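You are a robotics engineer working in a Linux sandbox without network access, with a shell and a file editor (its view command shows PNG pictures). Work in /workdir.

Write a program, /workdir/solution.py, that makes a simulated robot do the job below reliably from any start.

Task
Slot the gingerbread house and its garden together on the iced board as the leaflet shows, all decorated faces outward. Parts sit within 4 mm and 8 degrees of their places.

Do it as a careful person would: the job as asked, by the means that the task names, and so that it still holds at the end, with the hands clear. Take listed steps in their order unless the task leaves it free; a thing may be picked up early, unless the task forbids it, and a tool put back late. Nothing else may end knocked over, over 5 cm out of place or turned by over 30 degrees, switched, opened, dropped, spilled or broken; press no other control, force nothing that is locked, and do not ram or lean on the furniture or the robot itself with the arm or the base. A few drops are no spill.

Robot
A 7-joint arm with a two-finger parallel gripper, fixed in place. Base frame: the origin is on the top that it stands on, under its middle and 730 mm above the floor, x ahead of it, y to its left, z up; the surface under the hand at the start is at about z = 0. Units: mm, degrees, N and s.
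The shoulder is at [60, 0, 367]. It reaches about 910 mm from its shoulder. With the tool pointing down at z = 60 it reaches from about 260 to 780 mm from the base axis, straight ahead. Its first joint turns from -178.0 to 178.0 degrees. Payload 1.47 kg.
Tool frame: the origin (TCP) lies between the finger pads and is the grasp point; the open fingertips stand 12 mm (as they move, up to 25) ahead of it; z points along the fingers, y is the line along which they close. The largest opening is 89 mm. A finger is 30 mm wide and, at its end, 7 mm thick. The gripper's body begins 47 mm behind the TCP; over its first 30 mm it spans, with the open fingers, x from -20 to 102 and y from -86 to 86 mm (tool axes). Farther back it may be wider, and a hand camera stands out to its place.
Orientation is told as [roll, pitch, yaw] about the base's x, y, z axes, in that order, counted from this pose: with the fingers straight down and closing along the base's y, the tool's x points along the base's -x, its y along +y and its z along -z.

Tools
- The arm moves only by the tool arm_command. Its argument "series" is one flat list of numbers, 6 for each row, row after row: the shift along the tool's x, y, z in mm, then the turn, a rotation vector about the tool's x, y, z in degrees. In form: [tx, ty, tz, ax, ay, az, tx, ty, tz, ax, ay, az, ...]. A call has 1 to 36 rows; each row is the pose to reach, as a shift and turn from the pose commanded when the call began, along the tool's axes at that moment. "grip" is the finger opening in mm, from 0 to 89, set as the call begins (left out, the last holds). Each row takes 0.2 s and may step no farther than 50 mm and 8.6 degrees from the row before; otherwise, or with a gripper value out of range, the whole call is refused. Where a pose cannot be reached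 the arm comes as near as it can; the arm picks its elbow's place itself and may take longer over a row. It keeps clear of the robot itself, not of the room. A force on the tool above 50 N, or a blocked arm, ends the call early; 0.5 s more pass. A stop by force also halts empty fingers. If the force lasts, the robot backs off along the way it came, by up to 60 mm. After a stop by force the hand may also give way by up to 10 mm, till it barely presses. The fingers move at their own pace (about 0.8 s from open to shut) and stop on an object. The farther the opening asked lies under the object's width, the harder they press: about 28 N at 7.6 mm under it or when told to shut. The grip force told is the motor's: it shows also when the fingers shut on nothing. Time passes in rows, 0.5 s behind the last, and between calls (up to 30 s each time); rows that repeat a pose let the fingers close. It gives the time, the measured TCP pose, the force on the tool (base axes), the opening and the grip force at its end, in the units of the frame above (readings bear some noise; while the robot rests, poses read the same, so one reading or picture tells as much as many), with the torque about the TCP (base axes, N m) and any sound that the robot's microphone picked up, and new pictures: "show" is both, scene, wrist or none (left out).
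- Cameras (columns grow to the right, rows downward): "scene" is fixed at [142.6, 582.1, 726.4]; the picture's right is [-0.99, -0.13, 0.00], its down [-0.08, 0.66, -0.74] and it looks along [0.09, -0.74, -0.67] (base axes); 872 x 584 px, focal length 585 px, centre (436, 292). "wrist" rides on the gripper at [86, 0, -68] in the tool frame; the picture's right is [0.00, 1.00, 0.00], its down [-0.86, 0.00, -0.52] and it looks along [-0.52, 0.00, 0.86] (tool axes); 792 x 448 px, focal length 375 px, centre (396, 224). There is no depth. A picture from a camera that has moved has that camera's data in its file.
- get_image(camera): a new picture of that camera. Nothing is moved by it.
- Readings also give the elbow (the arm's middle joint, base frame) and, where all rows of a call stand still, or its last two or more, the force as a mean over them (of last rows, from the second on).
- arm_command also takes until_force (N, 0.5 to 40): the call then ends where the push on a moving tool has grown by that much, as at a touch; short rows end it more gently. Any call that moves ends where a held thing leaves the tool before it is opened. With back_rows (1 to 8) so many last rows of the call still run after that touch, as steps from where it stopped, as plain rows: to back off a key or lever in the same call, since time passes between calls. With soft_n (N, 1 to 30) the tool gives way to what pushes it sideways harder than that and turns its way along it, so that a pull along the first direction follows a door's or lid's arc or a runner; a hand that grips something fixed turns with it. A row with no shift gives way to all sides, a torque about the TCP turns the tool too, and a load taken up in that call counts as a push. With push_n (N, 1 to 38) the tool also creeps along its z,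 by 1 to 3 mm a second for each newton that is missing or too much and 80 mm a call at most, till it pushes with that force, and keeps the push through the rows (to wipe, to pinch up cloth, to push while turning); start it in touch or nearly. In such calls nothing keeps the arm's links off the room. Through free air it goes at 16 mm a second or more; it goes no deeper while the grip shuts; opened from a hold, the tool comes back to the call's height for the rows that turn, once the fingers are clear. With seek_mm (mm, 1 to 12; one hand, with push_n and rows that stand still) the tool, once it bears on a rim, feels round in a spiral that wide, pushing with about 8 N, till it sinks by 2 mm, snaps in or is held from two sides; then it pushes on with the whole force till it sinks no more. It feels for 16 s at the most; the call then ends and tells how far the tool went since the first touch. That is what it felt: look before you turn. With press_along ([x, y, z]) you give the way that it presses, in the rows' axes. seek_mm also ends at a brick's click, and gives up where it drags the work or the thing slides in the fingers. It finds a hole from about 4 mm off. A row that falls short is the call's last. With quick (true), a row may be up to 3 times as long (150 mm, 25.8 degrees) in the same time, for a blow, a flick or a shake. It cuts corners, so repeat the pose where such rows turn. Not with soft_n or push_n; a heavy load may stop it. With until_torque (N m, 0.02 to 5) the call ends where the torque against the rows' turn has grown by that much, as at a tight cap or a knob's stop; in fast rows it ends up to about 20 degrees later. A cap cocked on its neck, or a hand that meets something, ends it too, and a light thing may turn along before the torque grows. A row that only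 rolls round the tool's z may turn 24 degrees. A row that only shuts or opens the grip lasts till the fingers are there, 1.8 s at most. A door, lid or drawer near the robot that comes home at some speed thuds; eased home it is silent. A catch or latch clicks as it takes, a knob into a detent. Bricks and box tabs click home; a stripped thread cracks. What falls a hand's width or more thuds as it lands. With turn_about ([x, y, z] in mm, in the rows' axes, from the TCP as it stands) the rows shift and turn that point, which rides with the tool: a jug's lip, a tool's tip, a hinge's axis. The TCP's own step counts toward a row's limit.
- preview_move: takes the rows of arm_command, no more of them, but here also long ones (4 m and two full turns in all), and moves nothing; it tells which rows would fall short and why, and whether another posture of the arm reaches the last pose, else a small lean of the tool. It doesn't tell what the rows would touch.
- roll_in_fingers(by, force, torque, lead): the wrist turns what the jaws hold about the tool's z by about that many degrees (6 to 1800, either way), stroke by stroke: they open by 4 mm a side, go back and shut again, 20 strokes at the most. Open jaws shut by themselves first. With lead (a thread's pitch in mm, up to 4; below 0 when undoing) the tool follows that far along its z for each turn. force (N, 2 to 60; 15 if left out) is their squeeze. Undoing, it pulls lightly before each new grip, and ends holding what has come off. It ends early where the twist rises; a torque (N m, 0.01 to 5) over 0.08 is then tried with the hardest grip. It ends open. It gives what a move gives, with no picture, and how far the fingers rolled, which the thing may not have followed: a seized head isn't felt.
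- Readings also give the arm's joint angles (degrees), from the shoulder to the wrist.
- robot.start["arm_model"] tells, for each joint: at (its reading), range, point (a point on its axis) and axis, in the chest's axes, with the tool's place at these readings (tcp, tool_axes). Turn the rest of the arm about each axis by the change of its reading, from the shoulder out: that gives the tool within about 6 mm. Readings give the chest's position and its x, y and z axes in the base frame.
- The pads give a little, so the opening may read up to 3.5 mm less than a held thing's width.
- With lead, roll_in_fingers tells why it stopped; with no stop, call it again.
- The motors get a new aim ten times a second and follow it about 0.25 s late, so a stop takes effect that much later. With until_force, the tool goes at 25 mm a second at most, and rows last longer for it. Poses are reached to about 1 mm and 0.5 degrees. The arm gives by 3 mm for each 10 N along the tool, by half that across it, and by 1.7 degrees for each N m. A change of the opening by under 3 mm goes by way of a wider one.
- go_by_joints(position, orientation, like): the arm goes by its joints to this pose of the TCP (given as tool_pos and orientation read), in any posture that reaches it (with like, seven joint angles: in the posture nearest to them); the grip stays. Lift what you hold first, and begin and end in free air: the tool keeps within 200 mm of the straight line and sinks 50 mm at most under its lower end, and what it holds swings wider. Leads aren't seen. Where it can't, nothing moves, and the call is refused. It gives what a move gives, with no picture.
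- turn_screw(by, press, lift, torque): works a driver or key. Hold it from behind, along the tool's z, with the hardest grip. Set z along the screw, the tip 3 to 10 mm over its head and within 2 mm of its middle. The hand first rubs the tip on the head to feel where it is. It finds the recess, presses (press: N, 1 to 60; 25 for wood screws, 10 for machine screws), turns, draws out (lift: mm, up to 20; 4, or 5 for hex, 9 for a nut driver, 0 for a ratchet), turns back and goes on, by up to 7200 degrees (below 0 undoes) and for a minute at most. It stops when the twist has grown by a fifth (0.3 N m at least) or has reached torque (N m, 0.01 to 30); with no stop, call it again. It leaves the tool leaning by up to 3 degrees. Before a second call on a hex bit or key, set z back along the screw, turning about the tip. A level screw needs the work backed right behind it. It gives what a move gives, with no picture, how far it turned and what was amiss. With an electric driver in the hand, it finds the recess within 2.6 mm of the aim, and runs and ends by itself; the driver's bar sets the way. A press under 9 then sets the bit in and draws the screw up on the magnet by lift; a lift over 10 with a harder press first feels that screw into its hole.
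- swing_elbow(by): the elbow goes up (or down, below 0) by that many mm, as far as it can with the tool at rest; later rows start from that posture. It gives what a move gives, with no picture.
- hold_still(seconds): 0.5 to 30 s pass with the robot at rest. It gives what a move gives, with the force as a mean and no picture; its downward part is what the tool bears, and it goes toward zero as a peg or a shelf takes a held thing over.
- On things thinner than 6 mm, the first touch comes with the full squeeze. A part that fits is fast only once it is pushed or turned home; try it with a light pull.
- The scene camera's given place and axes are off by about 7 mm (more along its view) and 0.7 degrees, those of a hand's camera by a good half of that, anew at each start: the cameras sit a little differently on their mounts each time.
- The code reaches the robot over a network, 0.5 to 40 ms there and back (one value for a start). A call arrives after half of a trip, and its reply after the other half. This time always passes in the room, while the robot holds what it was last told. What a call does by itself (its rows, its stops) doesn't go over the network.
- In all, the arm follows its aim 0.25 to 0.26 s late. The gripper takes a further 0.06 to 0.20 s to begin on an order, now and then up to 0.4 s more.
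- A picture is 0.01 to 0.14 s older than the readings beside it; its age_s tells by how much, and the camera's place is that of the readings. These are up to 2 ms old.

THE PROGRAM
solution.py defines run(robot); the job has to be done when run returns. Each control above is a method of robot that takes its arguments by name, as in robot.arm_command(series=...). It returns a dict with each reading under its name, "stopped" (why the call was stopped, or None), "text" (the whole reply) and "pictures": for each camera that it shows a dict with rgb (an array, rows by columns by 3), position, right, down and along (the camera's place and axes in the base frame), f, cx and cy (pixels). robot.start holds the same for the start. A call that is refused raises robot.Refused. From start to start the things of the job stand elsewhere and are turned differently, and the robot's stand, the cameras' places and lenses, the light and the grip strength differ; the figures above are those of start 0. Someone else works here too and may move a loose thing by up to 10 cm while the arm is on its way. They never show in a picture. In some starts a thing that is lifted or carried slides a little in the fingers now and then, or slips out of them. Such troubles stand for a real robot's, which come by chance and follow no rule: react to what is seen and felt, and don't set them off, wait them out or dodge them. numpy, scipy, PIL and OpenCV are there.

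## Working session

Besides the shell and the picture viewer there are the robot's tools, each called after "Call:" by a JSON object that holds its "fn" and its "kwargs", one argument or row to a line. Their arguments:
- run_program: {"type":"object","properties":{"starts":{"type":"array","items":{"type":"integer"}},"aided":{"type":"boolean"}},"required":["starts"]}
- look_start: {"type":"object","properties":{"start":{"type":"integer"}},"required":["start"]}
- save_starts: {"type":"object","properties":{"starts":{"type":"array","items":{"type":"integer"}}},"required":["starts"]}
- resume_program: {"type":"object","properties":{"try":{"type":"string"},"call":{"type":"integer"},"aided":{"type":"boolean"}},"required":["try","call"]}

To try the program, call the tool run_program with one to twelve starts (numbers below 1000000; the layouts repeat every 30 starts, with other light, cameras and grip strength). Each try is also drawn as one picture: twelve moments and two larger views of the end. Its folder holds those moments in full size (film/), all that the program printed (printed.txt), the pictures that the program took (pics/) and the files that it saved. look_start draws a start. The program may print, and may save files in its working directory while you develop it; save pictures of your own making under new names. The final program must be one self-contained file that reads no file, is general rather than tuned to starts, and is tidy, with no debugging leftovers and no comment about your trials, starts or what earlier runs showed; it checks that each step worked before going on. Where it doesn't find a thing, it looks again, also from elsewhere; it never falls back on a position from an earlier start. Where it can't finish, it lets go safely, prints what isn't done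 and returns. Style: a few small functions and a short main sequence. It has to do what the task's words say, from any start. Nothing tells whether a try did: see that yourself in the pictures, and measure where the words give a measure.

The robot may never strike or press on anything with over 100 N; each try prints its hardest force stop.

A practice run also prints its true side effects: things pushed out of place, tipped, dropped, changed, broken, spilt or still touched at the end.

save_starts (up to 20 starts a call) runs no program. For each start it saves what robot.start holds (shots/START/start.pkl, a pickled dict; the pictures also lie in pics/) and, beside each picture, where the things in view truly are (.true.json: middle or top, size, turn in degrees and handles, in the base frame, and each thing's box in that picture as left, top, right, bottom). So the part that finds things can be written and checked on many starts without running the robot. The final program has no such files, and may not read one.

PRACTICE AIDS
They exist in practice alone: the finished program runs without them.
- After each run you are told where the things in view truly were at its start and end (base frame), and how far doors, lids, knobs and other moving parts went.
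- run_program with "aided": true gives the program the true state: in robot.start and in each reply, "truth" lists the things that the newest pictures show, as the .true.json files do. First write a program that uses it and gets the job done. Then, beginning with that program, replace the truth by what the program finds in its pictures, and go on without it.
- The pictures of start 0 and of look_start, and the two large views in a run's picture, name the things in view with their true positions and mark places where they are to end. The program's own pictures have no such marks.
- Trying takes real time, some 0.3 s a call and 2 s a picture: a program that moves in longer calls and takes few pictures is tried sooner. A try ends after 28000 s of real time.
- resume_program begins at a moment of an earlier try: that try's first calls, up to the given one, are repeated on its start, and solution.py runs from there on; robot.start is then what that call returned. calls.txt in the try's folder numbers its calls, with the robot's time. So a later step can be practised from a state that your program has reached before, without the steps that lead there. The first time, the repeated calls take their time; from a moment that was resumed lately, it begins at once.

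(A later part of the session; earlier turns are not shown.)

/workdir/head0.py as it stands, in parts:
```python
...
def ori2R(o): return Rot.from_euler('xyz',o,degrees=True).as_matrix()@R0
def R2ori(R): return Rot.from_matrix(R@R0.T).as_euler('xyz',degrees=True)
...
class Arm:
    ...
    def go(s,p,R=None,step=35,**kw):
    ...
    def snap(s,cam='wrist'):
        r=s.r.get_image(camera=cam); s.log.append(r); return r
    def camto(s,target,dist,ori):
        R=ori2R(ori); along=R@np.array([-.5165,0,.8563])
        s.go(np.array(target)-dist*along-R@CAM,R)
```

View /workdir/v/a.png

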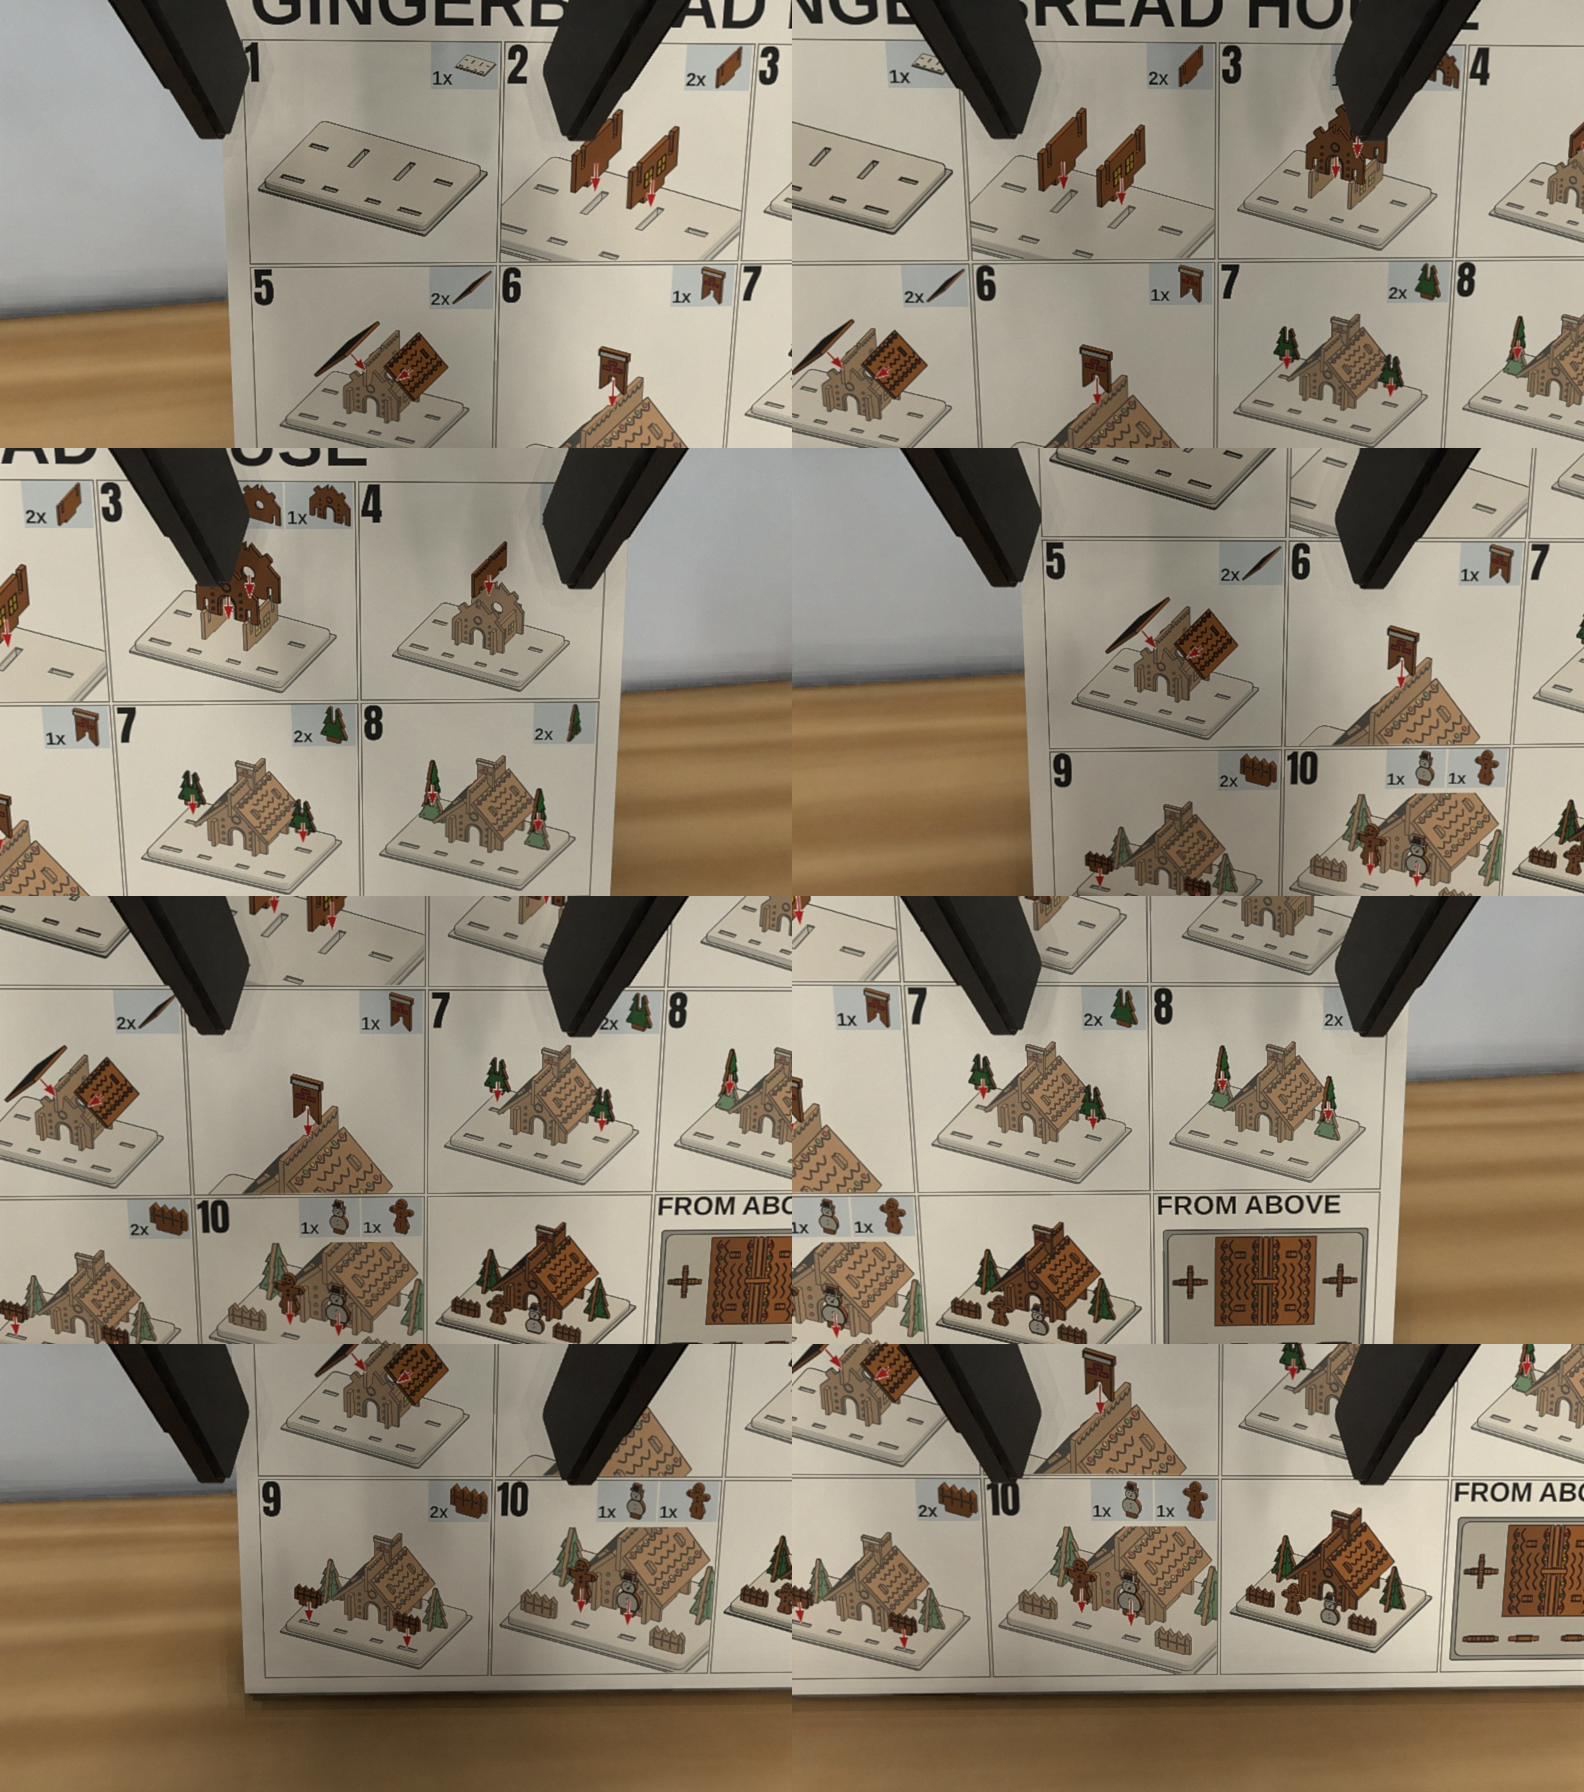

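```bash
cd /workdir; cat head0.py > solution.py; cat >> solution.py <<'EOF'
def run(robot):
    a=Arm(robot)
    a.go([330,-250,330])
    a.go([330,-150,300],ori2R([0,0,-45]))
    B=np.array([292,-118,19.])
    def pitched(yaw,p): return R2ori(Rot.from_euler('z',yaw,degrees=True).as_matrix()@ori2R([0,p,0]))
    for yaw,p,d in [(-45,10,330),(-90,20,330),(-135,20,330),(-180,20,330),(-180,31,300),(-225,20,330),(-270,20,330)]:
        a.camto(B,d,pitched(yaw,p)); a.snap()
    a.go([380,-118,250],ori2R([0,0,180]))
    for y in (-220,-118,-20):
        for x in (230,330):
            a.camto([x,y,19],200,pitched(180,31)); a.snap()
    K=np.array([270,208,50.])
    a.go([380,200,280],ori2R([0,0,180]))
    for yaw,p,d in [(-90,20,280),(-135,10,280),(-180,31,280),(-180,0,280),(-180,-25,280),(-225,-10,280)]:
        a.camto(K,d,pitched(yaw,p)); a.snap()
    a.go([350,300,400],ori2R([0,0,180]))
    sc=robot.start['pictures']['scene']
    along=np.array(sc['along']);right=np.array(sc['right']);down=np.array(sc['down'])
    P=np.array(sc['position'])+along*380-right*170+down*90
    # tool z along picture down, tool y along picture right
    R=np.stack([np.cross(right,down),right,down],1)
    print(R2ori(R))
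    a.go(P,R)
    for g in (89,24,8):
        a.go(P,R,grip=g); robot.hold_still(seconds=1); a.snap('scene'); a.snap('wrist')
    R2=R@Rot.from_euler('z',90,degrees=True).as_matrix()
    a.go(P,R2); a.snap('scene')
    pickle.dump(a.log,open('log.pkl','wb'))
EOF
```

```text
(no output)
```

Call:
{"fn": "run_program", "kwargs": {
  "starts": [0]
}}

```text
start 0: the program ran to its end; ended at 54 s after 58 calls; force stops 0; side effects: none; picture: runs/004_start0/film.png
truly, at the start (base frame, mm): iced board middle [292.0, -118.0, 10.0], turned -94.0 degrees; ridge biscuit middle [357.0, -483.0, 36.0], turned -110.0 degrees; door gable middle [327.0, 212.0, 63.0], turned -86.0 degrees; window gable middle [366.0, 214.0, 63.0], turned -86.0 degrees; chimney biscuit middle [192.0, -513.0, 36.0], turned -110.0 degrees; gingerbread man middle [296.0, -371.0, 44.0], turned -110.0 degrees; snowman biscuit middle [267.0, -450.0, 45.0], turned -110.0 degrees; wall biscuit middle [171.0, 201.0, 43.0], turned -86.0 degrees; roof biscuit middle [249.0, 206.0, 56.0], turned -86.0 degrees; forked tree biscuit middle [237.0, -530.0, 47.0], turned -110.0 degrees; pointed tree biscuit middle [341.0, -387.0, 51.0], turned -110.0 degrees; fence biscuit middle [251.0, -354.0, 30.0], turned -110.0 degrees; wall biscuit middle [210.0, 204.0, 43.0], turned -86.0 degrees; roof biscuit middle [288.0, 209.0, 56.0], turned -86.0 degrees; forked tree biscuit middle [282.0, -547.0, 47.0], turned -110.0 degrees; pointed tree biscuit middle [312.0, -467.0, 51.0], turned -110.0 degrees
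truly, at the end (base frame, mm): iced board middle [292.0, -118.0, 10.0], turned -94.0 degrees; ridge biscuit middle [357.0, -483.0, 36.0], turned -110.0 degrees; door gable middle [327.0, 212.0, 63.0], turned -86.0 degrees; window gable middle [366.0, 214.0, 63.0], turned -86.0 degrees; chimney biscuit middle [192.0, -513.0, 36.0], turned -110.0 degrees; gingerbread man middle [296.0, -371.0, 44.0], turned -110.0 degrees; snowman biscuit middle [267.0, -450.0, 45.0], turned -110.0 degrees; wall biscuit middle [171.0, 201.0, 43.0], turned -86.0 degrees; roof biscuit middle [249.0, 206.0, 56.0], turned -86.0 degrees; forked tree biscuit middle [237.0, -530.0, 47.0], turned -110.0 degrees; pointed tree biscuit middle [341.0, -387.0, 51.0], turned -110.0 degrees; fence biscuit middle [251.0, -354.0, 30.0], turned -110.0 degrees; wall biscuit middle [210.0, 204.0, 43.0], turned -86.0 degrees; roof biscuit middle [288.0, 209.0, 56.0], turned -86.0 degrees; forked tree biscuit middle [282.0, -547.0, 47.0], turned -110.0 degrees; pointed tree biscuit middle [312.0, -467.0, 51.0], turned -110.0 degrees
89.1
go [191.6 -20.  116.4] [  0.  31. 180.] -> [248.4, -257.6, 45.6] [14.9, 44.8, -55.9] [-175.4, -115.5, 89.6, 108.0, 86.5, 138.5, 126.2] None [0.2, 0.7, -0.7] 89.1
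go [291.6 -20.  116.4] [  0.  31. 180.] -> [203.8, -170.2, 68.9] [15.3, 44.7, -56.0] [-160.5, -99.7, 100.9, 130.7, 73.7, 125.0, 120.5] None [-0.7, 0.8, 0.2] 89.1
go [380. 200. 280.] [  0.   0. 180.] -> [-42.5, -228.5, 206.3] [11.0, 14.4, -63.7] [-175.2, -37.3, 64.0, 152.8, 29.0, 68.0, 106.8] None [0.5, -0.5, 0.0] 89.1
go [270.  204.3 231.5] [  0.  20. -90.] -> [4.8, -312.9, 132.2] [14.9, 8.7, 28.7] [-148.1, 2.7, 54.5, 152.1, -28.7, 38.3, 83.5] None [-0.9, 0.3, 0.3] 89.1
go [289.7 227.7 229.3] [   0.   10. -135.] -> [-24.4, -304.2, 129.3] [18.3, 12.4, -16.9] [-147.8, 12.7, 47.0, 142.2, -23.9, 52.1, 117.7] None [0.6, 0.2, -0.2] 89.1
go [231.8 208.  227.4] [   0.   31. -180.] -> [16.7, -345.9, 117.5] [15.2, 44.8, -55.7] [-120.6, 40.4, 33.5, 109.5, -26.5, 86.5, 171.5] None [-0.1, -0.1, -0.2] 89.1
go [328.6 208.  221.8] [   0.    0. -180.] -> [-25.6, -259.7, 134.5] [10.9, 14.7, -63.9] [-145.9, -0.4, 38.9, 152.8, -2.1, 45.8, 140.0] None [0.8, -0.7, 0.3] 89.1
go [395.7 208.  180.9] [   0.  -25. -180.] -> [-49.3, -189.5, 114.0] [10.8, -10.1, -68.6] [-145.1, -13.9, 21.5, 173.3, 41.9, 29.8, 84.9] None [0.2, -0.1, 0.7] 89.1
go [331.9 146.1 209. ] [  0. -10. 135.] -> [31.8, -228.5, 137.4] [-2.9, 7.9, -110.0] [-141.5, -24.4, 53.8, 168.3, 30.9, 39.9, 172.0] None [-0.6, 0.3, -0.3] 89.1
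go [350. 300. 400.] [  0.   0. 180.] -> [-126.5, -331.6, 293.4] [11.0, 14.6, -63.8] [-153.6, -0.9, 36.8, 121.8, -4.3, 76.7, 130.0] None [-1.4, -1.4, 0.5] 89.1
[ 1.69400977e-03 -4.19169523e+01  9.72444105e+01]
go [339.3 382.7 405.6] [  0.  -41.9  97.2] -> [-176.8, -362.3, 285.6] [-13.6, -13.5, -118.9] [-175.5, -22.1, 56.2, 142.1, 7.8, 37.2, 175.7] None [0.2, 0.1, -0.2] 89.1
go [339.3 382.7 405.6] [  0.  -41.9  97.2] -> [-176.6, -362.3, 285.7] [-13.6, -13.5, -118.8] [-175.4, -22.1, 56.2, 142.1, 7.8, 37.2, 175.7] None [-0.4, -0.4, -0.2] 89.1
go [339.3 382.7 405.6] [  0.  -41.9  97.2] -> [-176.6, -362.3, 285.6] [-13.6, -13.5, -118.8] [-175.4, -22.1, 56.2, 142.1, 7.8, 37.2, 175.7] None [-0.3, 0.3, -0.1] 23.6
go [339.3 382.7 405.6] [  0.  -41.9  97.2] -> [-176.7, -362.3, 285.6] [-13.6, -13.5, -118.8] [-175.4, -22.1, 56.2, 142.1, 7.8, 37.1, 175.7] None [0.3, 0.0, 0.3] 7.3
go [339.3 382.7 405.6] [41.9  0.   7.2] -> [-176.7, -361.3, 286.6] [-13.3, -13.9, -119.4] [-174.9, -22.5, 55.6, 142.4, 8.5, 37.0, 175.6] None [0.0, -0.2, 0.2] 7.3
```

```bash
cd /workdir; head -16 runs/004_start0/printed.txt | cut -c1-260; python3 -c "
import pickle,cv2,numpy as np
L=pickle.load(open('runs/004_start0/log.pkl','rb'))
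ims=[np.clip(l['pictures']['wrist']['rgb'][:,:,::-1]*1.3,0,255).astype(np.uint8) for l in L[:4]]
cv2.imwrite('v/a.png',np.vstack([np.hstack(ims[:2]),np.hstack(ims[2:4])]))
"
```

```text
go [ 330. -250.  330.] [0. 0. 0.] -> [331.0, -250.9, 330.8] [0.0, 0.0, 0.0] [-68.1, -21.2, 22.9, 135.8, 9.0, 64.2, 129.4] None [0.9, -0.1, 1.0] 89.1
go [ 330. -150.  300.] [  0.   0. -45.] -> [329.8, -150.2, 299.8] [-0.3, 0.0, -45.1] [-71.5, -39.0, 37.9, 148.6, 24.7, 66.1, 174.2] None [0.1, 0.8, 0.9] 89.1
go [259.5 -85.5 245. ] [  0.  10. -45.] -> [260.7, -85.9, 244.8] [-0.1, 9.7, -45.0] [-72.4, -53.1, 44.1, 160.9, 34.6, 77.2, 167.6] None [-0.8, 0.7, -0.6] 89.1
go [ 292.  -112.   249.5] [  0.  20. -90.] -> [292.1, -111.9, 248.4] [0.1, 19.9, -89.8] [-122.7, -81.9, 63.3, 148.0, 61.4, 116.5, 175.1] None [0.6, -1.3, 0.3] 89.1
go [ 296.2 -113.8  249.5] [   0.   20. -135.] -> [292.3, -113.4, 250.6] [-0.1, 20.3, -107.5] [-144.7, -115.7, 53.6, 148.1, 70.5, 150.9, 175.2] None [-0.2, 0.7, -0.4] 89.1
go [ 298.  -118.   249.5] [   0.   20. -180.] -> [291.3, -114.3, 251.8] [-0.1, 20.4, -108.1] [-145.0, -115.4, 53.5, 148.1, 70.2, 150.7, 175.3] None [1.1, 0.7, 0.4] 89.1
go [ 253.8 -118.   216.4] [   0.   31. -180.] -> [278.0, -154.9, 217.6] [-0.1, 31.7, -108.0] [-150.9, -98.0, 69.8, 143.9, 72.1, 139.6, 169.2] None [0.6, -0.6, -0.4] 89.1
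go [ 296.2 -122.2  249.5] [  0.  20. 135.] -> [282.0, -148.1, 225.2] [-0.8, 28.8, -117.7] [-155.3, -115.2, 61.5, 147.2, 77.0, 155.0, 175.5] None [0.6, 0.2, 0.5] 89.1
go [ 292.  -124.   249.5] [ 0. 20. 90.] -> [282.1, -147.7, 225.0] [-0.9, 29.0, -117.7] [-155.3, -115.1, 61.7, 147.2, 77.0, 155.1, 175.5] None [-0.1, -0.4, 0.2] 89.1
go [ 380. -118.  250.] [  0.   0. 180.] -> [236.2, -128.5, 225.7] [11.0, 14.7, -63.8] [-130.3, -93.7, 63.0, 156.7, 63.4, 121.9, 135.0] None [1.3, 0.0, -0.6] 89.1
go [ 191.6 -220.   116.4] [  0.  31. 180.] -> [417.6, -212.3, 67.7] [15.2, 45.2, -55.8] [-171.3, -89.8, 101.3, 94.2, 82.8, 125.3, 154.9] None [0.1, -0.6, 0.0] 89.1
go [ 291.6 -220.   116.4] [  0.  31. 180.] -> [373.3, -124.5, 93.2] [15.3, 44.8, -55.9] [-152.2, -87.3, 99.0, 117.6, 80.3, 126.3, 149.6] None [0.8, 0.4, -0.7] 89.1
go [ 191.6 -118.   116.4] [  0.  31. 180.] -> [326.1, -250.5, 49.6] [15.3, 45.1, -55.8] [-175.6, -95.3, 100.1, 100.6, 79.0, 125.0, 140.4] None [-0.1, 0.3, 0.6] 89.1
go [ 291.6 -118.   116.4] [  0.  31. 180.] -> [281.9, -164.3, 76.2] [15.2, 44.8, -55.9] [-158.2, -93.5, 99.8, 123.6, 75.6, 125.5, 133.5] None [1.5, 0.3, -0.4] 89.1
go [191.6 -20.  116.4] [  0.  31. 180.] -> [248.4, -257.6, 45.6] [14.9, 44.8, -55.9] [-175.4, -115.5, 89.6, 108.0, 86.5, 138.5, 126.2] None [0.2, 0.7, -0.7] 89.1
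go [291.6 -20.  116.4] [  0.  31. 180.] -> [203.8, -170.2, 68.9] [15.3, 44.7, -56.0] [-160.5, -99.7, 100.9, 130.7, 73.7, 125.0, 120.5] None [-0.7, 0.8, 0.2] 89.1
```

View /workdir/v/a.png

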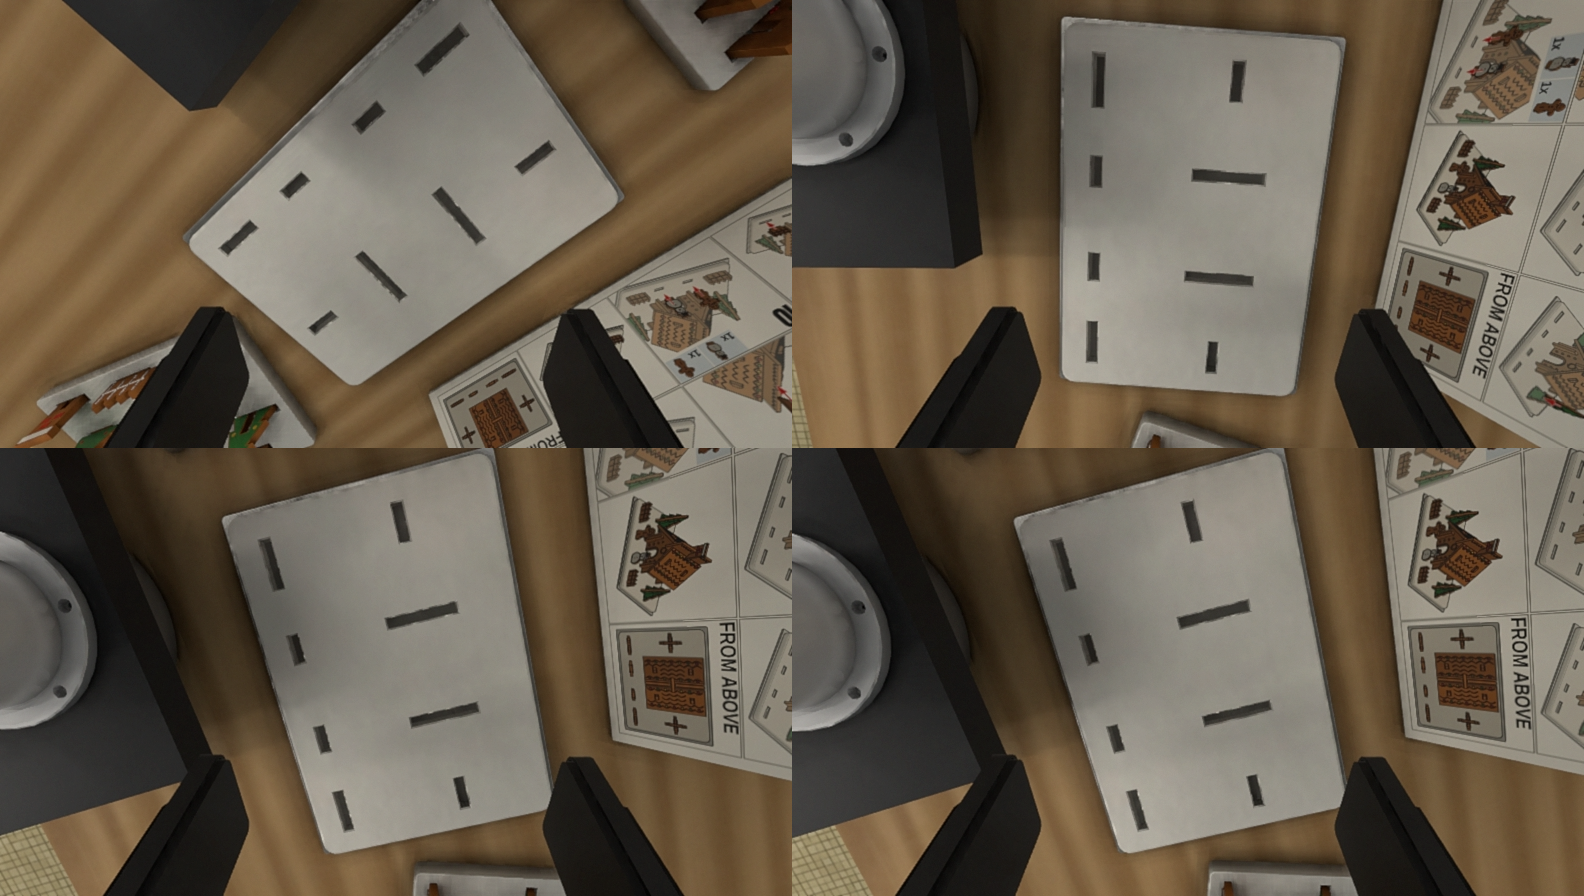

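```bash
cd /workdir; cat > head0.py <<'EOF'
import numpy as np, cv2, pickle
from scipy.spatial.transform import Rotation as Rot
R0=np.diag([-1.,1.,-1.])
def ori2R(o): return Rot.from_euler('xyz',o,degrees=True).as_matrix()@R0
def R2ori(R): return Rot.from_matrix(R@R0.T).as_euler('xyz',degrees=True)
def Rz(a): return Rot.from_euler('z',a,degrees=True).as_matrix()
def pitched(yaw,p=0,r=0): return Rz(yaw)@ori2R([r,p,0])
CAM=np.array([86.,0,-68])
class Arm:
    def __init__(s,robot):
        s.r=robot; s.sync(robot.start); s.log=[]
    def sync(s,r):
        s.last=r; s.p=np.array(r['tool_pos']); s.R=ori2R(r['orientation'])
    def rows(s,p,R,step=35):
        t=s.R.T@(p-s.p); rv=Rot.from_matrix(s.R.T@R).as_rotvec(degrees=True)
        n=int(max(1,np.ceil(np.linalg.norm(t)/step),np.ceil(np.linalg.norm(rv)/7)))
        return [float(x) for i in range(n) for x in np.r_[t,rv]*(i+1)/n]
    def go(s,p,R=None,step=35,**kw):
        R=s.R if R is None else R
        p=np.array(p,float)
        r=s.r.arm_command(series=s.rows(p,R,step),**kw)
        s.last=r; s.p,s.R=p,R
        print('go',np.round(p,1),np.round(R2ori(R),1),'->',r['tool_pos'],r['orientation'],r['joint angles'],r['stopped'],r['contact_force'],r['grip_width'])
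        if np.linalg.norm(p-r['tool_pos'])>5 or Rot.from_matrix(R.T@ori2R(r['orientation'])).magnitude()>.04 or r['stopped']:
            print('SHORT',r['text']); s.sync(r)
        return r
    def jgo(s,p,R,like):
        r=s.r.go_by_joints(position=[float(x) for x in p],orientation=[float(x) for x in R2ori(R)],like=like)
        print('jgo',np.round(p,1),np.round(R2ori(R),1),'->',r['tool_pos'],r['orientation'],r['joint angles'],r['stopped'],r['clock'])
        s.last=r; s.p,s.R=np.array(p,float),R
    def preview(s,p,R=None):
        R=s.R if R is None else R
        return s.r.preview_move(series=s.rows(np.array(p,float),R))
    def snap(s,cam='wrist'):
        r=dict(s.r.get_image(camera=cam)); r['tool_pos']=s.last['tool_pos']; r['orientation']=s.last['orientation']; r['grip']=s.last['grip_width']; s.log.append(r); return r
    def camto(s,target,dist,R):
        along=R@np.array([-.5165,0,.8563])
        s.go(np.array(target)-dist*along-R@CAM,R)
EOF
cat head0.py > solution.py; cat >> solution.py <<'EOF'
def run(robot):
    a=Arm(robot)
    a.jgo([380,-150,300],pitched(180),[-25,-10,0,130,0,50,-25])
    a.go([380,-118,250],grip=24)
    B=np.array([292,-118,19.])
    for yaw,p,d in [(90,10,300),(135,15,300),(180,0,300),(180,31,300),(225,20,300),(270,20,300)]:
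        a.camto(B,d,pitched(yaw,p)); a.snap()
    a.go([380,-118,250],pitched(180))
    for y in (-220,-118,-20):
        for x in (230,330):
            a.camto([x,y,19],200,pitched(180,10)); a.snap()
    K=np.array([270,208,50.])
    a.go([380,200,280],pitched(180))
    for yaw,p,d in [(270,20,250),(225,10,250),(180,20,250),(180,0,250),(180,-25,250),(135,-10,250),(90,20,250)]:
        a.camto(K,d,pitched(yaw,p)); a.snap()
    a.go([350,300,400],pitched(90))
    sc=robot.start['pictures']['scene']
    along=np.array(sc['along']);right=np.array(sc['right']);down=np.array(sc['down'])
    P=np.array(sc['position'])+along*380-right*170+down*90
    R=np.stack([np.cross(right,down),right,down],1)
    a.go(P,R)
    for g in (89,24,8):
        a.go(P,R,grip=g); robot.hold_still(seconds=1); a.snap('scene'); a.snap('wrist')
    R2=R@Rot.from_euler('z',-90,degrees=True).as_matrix()
    a.go(P,R2); a.snap('scene')
    a.go([350,250,300],pitched(180),grip=10)
    pickle.dump(a.log,open('log.pkl','wb'))
    a.jgo([350,0,200],pitched(180),[0,-10,0,130,0,50,0])
    for yaw in (90,180):
      for y in (0,-110,110,220):
        print(yaw,y,a.preview([160,y,70],pitched(yaw)))
EOF
```

```text
(no output)
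```

Call:
{"fn": "run_program", "kwargs": {
  "starts": [0]
}}

```text
start 0: the program ran to its end; ended at 72 s after 68 calls; force stops 0; side effects: none; picture: runs/005_start0/film.png
truly, at the start (base frame, mm): iced board middle [292.0, -118.0, 10.0], turned -94.0 degrees; ridge biscuit middle [357.0, -483.0, 36.0], turned -110.0 degrees; door gable middle [327.0, 212.0, 63.0], turned -86.0 degrees; window gable middle [366.0, 214.0, 63.0], turned -86.0 degrees; chimney biscuit middle [192.0, -513.0, 36.0], turned -110.0 degrees; gingerbread man middle [296.0, -371.0, 44.0], turned -110.0 degrees; snowman biscuit middle [267.0, -450.0, 45.0], turned -110.0 degrees; wall biscuit middle [171.0, 201.0, 43.0], turned -86.0 degrees; roof biscuit middle [249.0, 206.0, 56.0], turned -86.0 degrees; forked tree biscuit middle [237.0, -530.0, 47.0], turned -110.0 degrees; pointed tree biscuit middle [341.0, -387.0, 51.0], turned -110.0 degrees; fence biscuit middle [251.0, -354.0, 30.0], turned -110.0 degrees; wall biscuit middle [210.0, 204.0, 43.0], turned -86.0 degrees; roof biscuit middle [288.0, 209.0, 56.0], turned -86.0 degrees; forked tree biscuit middle [282.0, -547.0, 47.0], turned -110.0 degrees; pointed tree biscuit middle [312.0, -467.0, 51.0], turned -110.0 degrees
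truly, at the end (base frame, mm): iced board middle [292.0, -118.0, 10.0], turned -94.0 degrees; ridge biscuit middle [357.0, -483.0, 36.0], turned -110.0 degrees; door gable middle [327.0, 212.0, 63.0], turned -86.0 degrees; window gable middle [366.0, 214.0, 63.0], turned -86.0 degrees; chimney biscuit middle [192.0, -513.0, 36.0], turned -110.0 degrees; gingerbread man middle [296.0, -371.0, 44.0], turned -110.0 degrees; snowman biscuit middle [267.0, -450.0, 45.0], turned -110.0 degrees; wall biscuit middle [171.0, 201.0, 43.0], turned -86.0 degrees; roof biscuit middle [249.0, 206.0, 56.0], turned -86.0 degrees; forked tree biscuit middle [237.0, -530.0, 47.0], turned -110.0 degrees; pointed tree biscuit middle [341.0, -387.0, 51.0], turned -110.0 degrees; fence biscuit middle [251.0, -354.0, 30.0], turned -110.0 degrees; wall biscuit middle [210.0, 204.0, 43.0], turned -86.0 degrees; roof biscuit middle [288.0, 209.0, 56.0], turned -86.0 degrees; forked tree biscuit middle [282.0, -547.0, 47.0], turned -110.0 degrees; pointed tree biscuit middle [312.0, -467.0, 51.0], turned -110.0 degrees
hort': "row 9, 10, 11, 12, 13 (row 9: the arm would meet the robot's body; short by 18.0 mm and 6.0 degrees; no clear posture reaches the last pose from here)", 'pictures': {}}
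90 110 {'stopped': None, 'text': "would fall short: row 8, 10, 11, 12, 13 (row 8: the arm would meet the robot's body; short by 19.0 mm and 7.0 degrees; no clear posture reaches the last pose from here)", 'would fall short': "row 8, 10, 11, 12, 13 (row 8: the arm would meet the robot's body; short by 19.0 mm and 7.0 degrees; no clear posture reaches the last pose from here)", 'pictures': {}}
90 220 {'stopped': None, 'text': "would fall short: row 13 (row 13: the arm would meet the robot's body; short by 17.0 mm and 5.0 degrees; no clear posture reaches the last pose from here; it does with the tool turned by [-11.0, 11.0, 0.0] degrees about the base axes)", 'would fall short': "row 13 (row 13: the arm would meet the robot's body; short by 17.0 mm and 5.0 degrees; no clear posture reaches the last pose from here; it does with the tool turned by [-11.0, 11.0, 0.0] degrees about the base axes)", 'pictures': {}}
180 0 {'stopped': None, 'text': "would fall short: row 4, 5, 6, 7 (row 4: the arm would meet the robot's body; short by 7.0 mm and 0.0 degrees; no clear posture reaches the last pose from here; it does with the tool turned by [-21.0, 21.0, 0.0] degrees about the base axes)", 'would fall short': "row 4, 5, 6, 7 (row 4: the arm would meet the robot's body; short by 7.0 mm and 0.0 degrees; no clear posture reaches the last pose from here; it does with the tool turned by [-21.0, 21.0, 0.0] degrees about the base axes)", 'pictures': {}}
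180 -110 {'stopped': None, 'text': "would fall short: row 6, 7, 8 (row 6: the arm would meet the robot's body; short by 32.0 mm and 0.0 degrees; another posture of the arm reaches the last pose)", 'would fall short': "row 6, 7, 8 (row 6: the arm would meet the robot's body; short by 32.0 mm and 0.0 degrees; another posture of the arm reaches the last pose)", 'pictures': {}}
180 110 {'stopped': None, 'text': "would fall short: row 5, 6, 7, 8 (row 5: the arm would meet the robot's body; short by 14.0 mm and 0.0 degrees; another posture of the arm reaches the last pose)", 'would fall short': "row 5, 6, 7, 8 (row 5: the arm would meet the robot's body; short by 14.0 mm and 0.0 degrees; another posture of the arm reaches the last pose)", 'pictures': {}}
180 220 {'stopped': None, 'text': 'every row is in reach', 'every row is in reach': '', 'pictures': {}}
```

```bash
cd /workdir; cut -c1-230 runs/005_start0/printed.txt | head -60 ; python3 -c "
import pickle,cv2,numpy as np
L=pickle.load(open('runs/005_start0/log.pkl','rb'))
print(len(L))
ims=[np.clip(list(l['pictures'].values())[0]['rgb'][:,:,::-1]*1.3,0,255).astype(np.uint8) for l in L]
cv2.imwrite('v/a.png',np.vstack([np.hstack(ims[12:14]),np.hstack(ims[14:16]),np.hstack(ims[16:18]),np.hstack([ims[18],ims[8]])]))
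"
```

```text
jgo [ 380 -150  300] [  0.   0. 180.] -> [380.0, -149.9, 300.3] [0.1, -0.1, -179.7] [-21.3, -20.9, -3.5, 142.3, -1.7, 58.6, -23.9] None 3.1
go [ 380. -118.  250.] [  0.   0. 180.] -> [379.7, -117.1, 250.4] [0.1, -0.3, 179.9] [-19.2, -18.9, -0.8, 149.4, -0.5, 49.7, -19.5] None [-0.5, 0.5, -0.3] 23.6
go [ 292.  -153.1  217. ] [ 0. 10. 90.] -> [292.1, -153.6, 216.4] [0.1, 9.8, 89.9] [-41.8, -34.0, 15.6, 167.9, 0.0, 40.5, 61.6] None [-0.3, 0.1, -0.5] 23.6
go [ 304.5 -130.5  219.3] [  0.  15. 135.] -> [304.7, -130.7, 219.4] [0.1, 15.1, 135.3] [-28.1, -42.6, 3.3, 175.9, -5.3, 32.5, 23.5] None [1.1, -0.8, 0.1] 23.6
go [ 361.  -118.   207.9] [  0.   0. 180.] -> [361.5, -117.4, 206.9] [0.1, 0.0, -179.7] [-12.5, -17.1, -9.1, 156.1, -4.2, 40.8, -18.3] None [0.6, -0.2, 0.7] 23.6
go [ 253.8 -118.   216.4] [  0.  31. 180.] -> [272.8, -118.5, 216.4] [0.0, 25.2, -179.9] [1.0, -115.7, -80.6, 181.0, -80.9, 90.4, 1.7] None [-0.6, 0.8, 0.3] 23.6
SHORT clock: 14.1
tool_pos: [272.8, -118.5, 216.4]
orientation: [0.0, 25.2, -179.9]
contact_force: [-0.6, 0.8, 0.3]
ft_torque: [0.02, 0.01, 0.0]
grip_width: 23.6
grip_force: 0.2
joint angles: [1.0, -115.7, -80.6, 181.0, -80.9, 90.4, 1.7]
elbow: [-206.4, -57.3, 248.4]
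out of reach, approached as far as the arm can: row 5 (row 5: joint 2, 4 at its end (1 is at the shoulder); short by 20.0 mm and 6.0 degrees)
joints allow a turn about the tool's z of: [170.0, -170.0]
chest position: [-0.1, 0.0, 367.0]
chest axes: [[1.0, 0.0, 0.0], [0.0, 1.0, 0.0], [0.0, 0.0, 1.0]]
go [ 292.1 -117.9  220.1] [   0.   20. -135.] -> [294.3, -117.8, 219.5] [-0.1, 19.9, -134.8] [27.0, -96.6, -74.1, 163.3, -65.3, 84.4, -33.9] None [-0.3, -0.3, 0.1] 23.6
go [ 292.  -117.8  220.1] [  0.  20. -90.] -> [293.0, -117.9, 219.2] [-0.1, 20.0, -90.2] [43.6, -95.9, -73.9, 151.2, -59.1, 97.1, -71.2] None [-0.3, 0.4, 0.7] 23.6
go [ 380. -118.  250.] [  0.   0. 180.] -> [380.1, -118.5, 248.3] [0.1, -0.1, 179.7] [59.5, -63.2, -68.9, 144.3, -57.8, 79.8, 26.2] None [0.0, -1.2, 0.3] 23.6
go [ 229.1 -220.   123.7] [  0.  10. 180.] -> [228.6, -219.3, 121.6] [-0.4, 10.2, -180.0] [9.8, -79.2, -93.5, 164.5, -88.9, 68.5, -6.5] None [0.0, -0.4, -0.2] 23.6
go [ 329.1 -220.   123.7] [  0.  10. 180.] -> [330.1, -218.7, 121.8] [0.1, 9.9, -180.0] [39.1, -80.0, -94.0, 152.5, -91.1, 69.6, 11.8] None [0.1, -0.1, 0.1] 23.6
go [ 229.1 -118.   123.7] [  0.  10. 180.] -> [230.7, -119.3, 121.4] [0.1, 9.9, -180.0] [2.4, -77.3, -92.1, 180.8, -93.0, 67.5, 3.4] None [-0.5, 0.7, -0.7] 23.6
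go [ 329.1 -118.   123.7] [  0.  10. 180.] -> [328.9, -118.7, 120.5] [0.1, 10.0, 180.0] [43.0, -79.4, -93.2, 163.9, -95.0, 70.1, 27.9] None [-0.4, -0.6, 0.0] 23.6
go [229.1 -20.  123.7] [  0.  10. 180.] -> [265.7, -52.7, 119.9] [-0.1, 9.7, -180.0] [25.3, -56.0, -82.7, 180.8, -88.9, 47.3, 29.8] None [0.1, -0.2, -0.5] 23.6
SHORT clock: 31.6
tool_pos: [265.7, -52.7, 119.9]
orientation: [-0.1, 9.7, -180.0]
contact_force: [0.1, -0.2, -0.5]
ft_torque: [0.0, 0.07, 0.0]
grip_width: 23.6
grip_force: 0.1
joint angles: [25.3, -56.0, -82.7, 180.8, -88.9, 47.3, 29.8]
elbow: [-132.3, -149.1, 535.0]
out of reach, approached as far as the arm can: row 4 (row 4: joint 4 at its end (1 is at the shoulder); short by 19.0 mm and 0.0 degrees)
joints allow a turn about the tool's z of: [140.0, -200.0]
chest position: [-0.1, 0.0, 367.0]
chest axes: [[1.0, 0.0, 0.0], [0.0, 1.0, 0.0], [0.0, 0.0, 1.0]]
go [329.1 -20.  123.7] [  0.  10. 180.] -> [328.6, -21.1, 125.3] [0.0, 10.0, 179.8] [56.5, -51.4, -85.7, 169.4, -87.1, 46.0, 49.6] None [0.9, -0.2, 0.5] 23.6
go [380. 200. 280.] [  0.   0. 180.] -> [377.7, 201.1, 282.4] [0.2, 0.1, -180.0] [104.6, -38.0, -64.6, 137.7, -37.6, 66.2, 63.0] None [0.4, -0.2, 0.5] 23.6
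go [270.  198.6 202. ] [  0.  20. -90.] -> [269.2, 197.6, 203.9] [0.0, 20.1, -90.0] [90.8, -72.8, -74.6, 167.9, -66.8, 56.6, -12.9] None [-0.4, -0.1, -0.2] 23.6
go [282.1 220.1 201.3] [   0.   10. -135.] -> [281.8, 219.3, 203.6] [0.1, 10.3, -134.9] [103.4, -52.2, -65.7, 162.1, -63.5, 53.5, 44.2] None [-0.1, -0.1, 0.2] 23.6
go [260.6 208.  202. ] [  0.  20. 180.] -> [260.0, 207.0, 203.8] [0.1, 20.3, -179.9] [96.6, -43.5, -46.6, 168.4, -64.9, 53.4, 101.5] None [1.1, 0.5, 0.2] 23.6
go [313.1 208.  196.1] [  0.   0. 180.] -> [312.2, 208.2, 198.0] [-0.4, 0.2, -179.9] [107.7, -39.7, -70.6, 152.8, -48.3, 53.7, 75.5] None [-0.8, -0.7, 0.4] 23.6
go [370.8 208.  164.2] [  0. -25. 180.] -> [369.8, 207.2, 166.8] [-0.3, -25.2, -180.0] [135.9, -47.2, -103.3, 126.2, -32.9, 69.4, 56.0] None [-0.4, -0.7, 0.5] 23.6
go [318.  160.  186.4] [  0. -10. 135.] -> [315.6, 160.5, 188.4] [-0.1, -10.0, 134.9] [88.7, -35.8, -67.5, 157.4, -32.9, 46.5, 96.5] None [-0.9, -0.5, 0.0] 23.6
go [270.  217.4 202. ] [ 0. 20. 90.] -> [269.5, 216.0, 204.6] [-0.2, 20.0, 90.0] [91.9, -10.6, -38.0, 146.5, -20.6, 60.4, 158.5] None [-0.8, 0.5, -0.1] 23.6
go [350. 300. 400.] [ 0.  0. 90.] -> [348.7, 300.2, 403.4] [-0.2, 0.0, 89.9] [95.0, -17.4, -42.7, 117.1, -12.1, 76.1, 146.7] None [0.6, -0.3, 0.2] 23.6
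go [339.3 382.7 405.6] [  0.  -41.9  97.2] -> [339.0, 382.6, 406.2] [0.1, -41.9, 97.1] [105.8, -35.0, -55.6, 136.5, 3.8, 35.1, 128.3] None [-0.1, -0.2, 0.7] 23.6
go [339.3 382.7 405.6] [  0.  -41.9  97.2] -> [338.9, 382.5, 406.0] [0.1, -41.9, 97.1] [105.8, -35.0, -55.6, 136.7, 3.8, 35.0, 128.3] None [0.0, -0.4, -0.4] 88.9
go [339.3 382.7 405.6] [  0.  -41.9  97.2] -> [339.0, 382.5, 406.0] [0.1, -41.9, 97.1] [105.8, -35.0, -55.6, 136.7, 3.8, 35.0, 128.3] None [0.7, 0.4, 0.3] 24.1
go [339.3 382.7 405.6] [  0.  -41.9  97.2] -> [339.0, 382.5, 405.9] [0.1, -41.9, 97.1] [105.8, -35.0, -55.6, 136.7, 3.8, 35.0, 128.3] None [-0.4, -0.2, 0.0] 8.2
go [339.3 382.7 405.6] [ -41.9   -0.  -172.8] -> [337.9, 382.3, 407.1] [-42.0, 0.1, -172.7] [119.1, -50.9, -64.7, 135.7, -26.1, 38.5, 60.1] None [-0.3, -0.9, -0.5] 8.2
go [350. 250. 300.] [  0.   0. 180.] -> [349.7, 249.9, 302.2] [-0.3, -0.2, 179.6] [109.2, -33.7, -60.9, 135.1, -31.6, 66.3, 67.2] None [0.2, 0.3, -0.6] 10.0
jgo [350   0 200] [  0.   0. 180.] -> [350.1, 0.6, 199.1] [-0.1, 0.0, -179.9] [-28.8, -26.3, 31.9, 162.1, 20.3, 42.5, -15.1] None 71.7
90 0 {'stopped': None, 'text': "would fall short: row 7, 8, 9, 10, 11, 12, 13 (row 7: the arm would meet the robot's body; short by 5.0 mm and 2.0 degrees; no clear posture reaches the last pose from here)", 'would fall short': "r
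90 -110 {'stopped': None, 'text': "would fall short: row 9, 10, 11, 12, 13 (row 9: the arm would meet the robot's body; short by 18.0 mm and 6.0 degrees; no clear posture reaches the last pose from here)", 'would fall short': "row
90 110 {'stopped': None, 'text': "would fall short: row 8, 10, 11, 12, 13 (row 8: the arm would meet the robot's body; short by 19.0 mm and 7.0 degrees; no clear posture reaches the last pose from here)", 'would fall short': "row 
26
```

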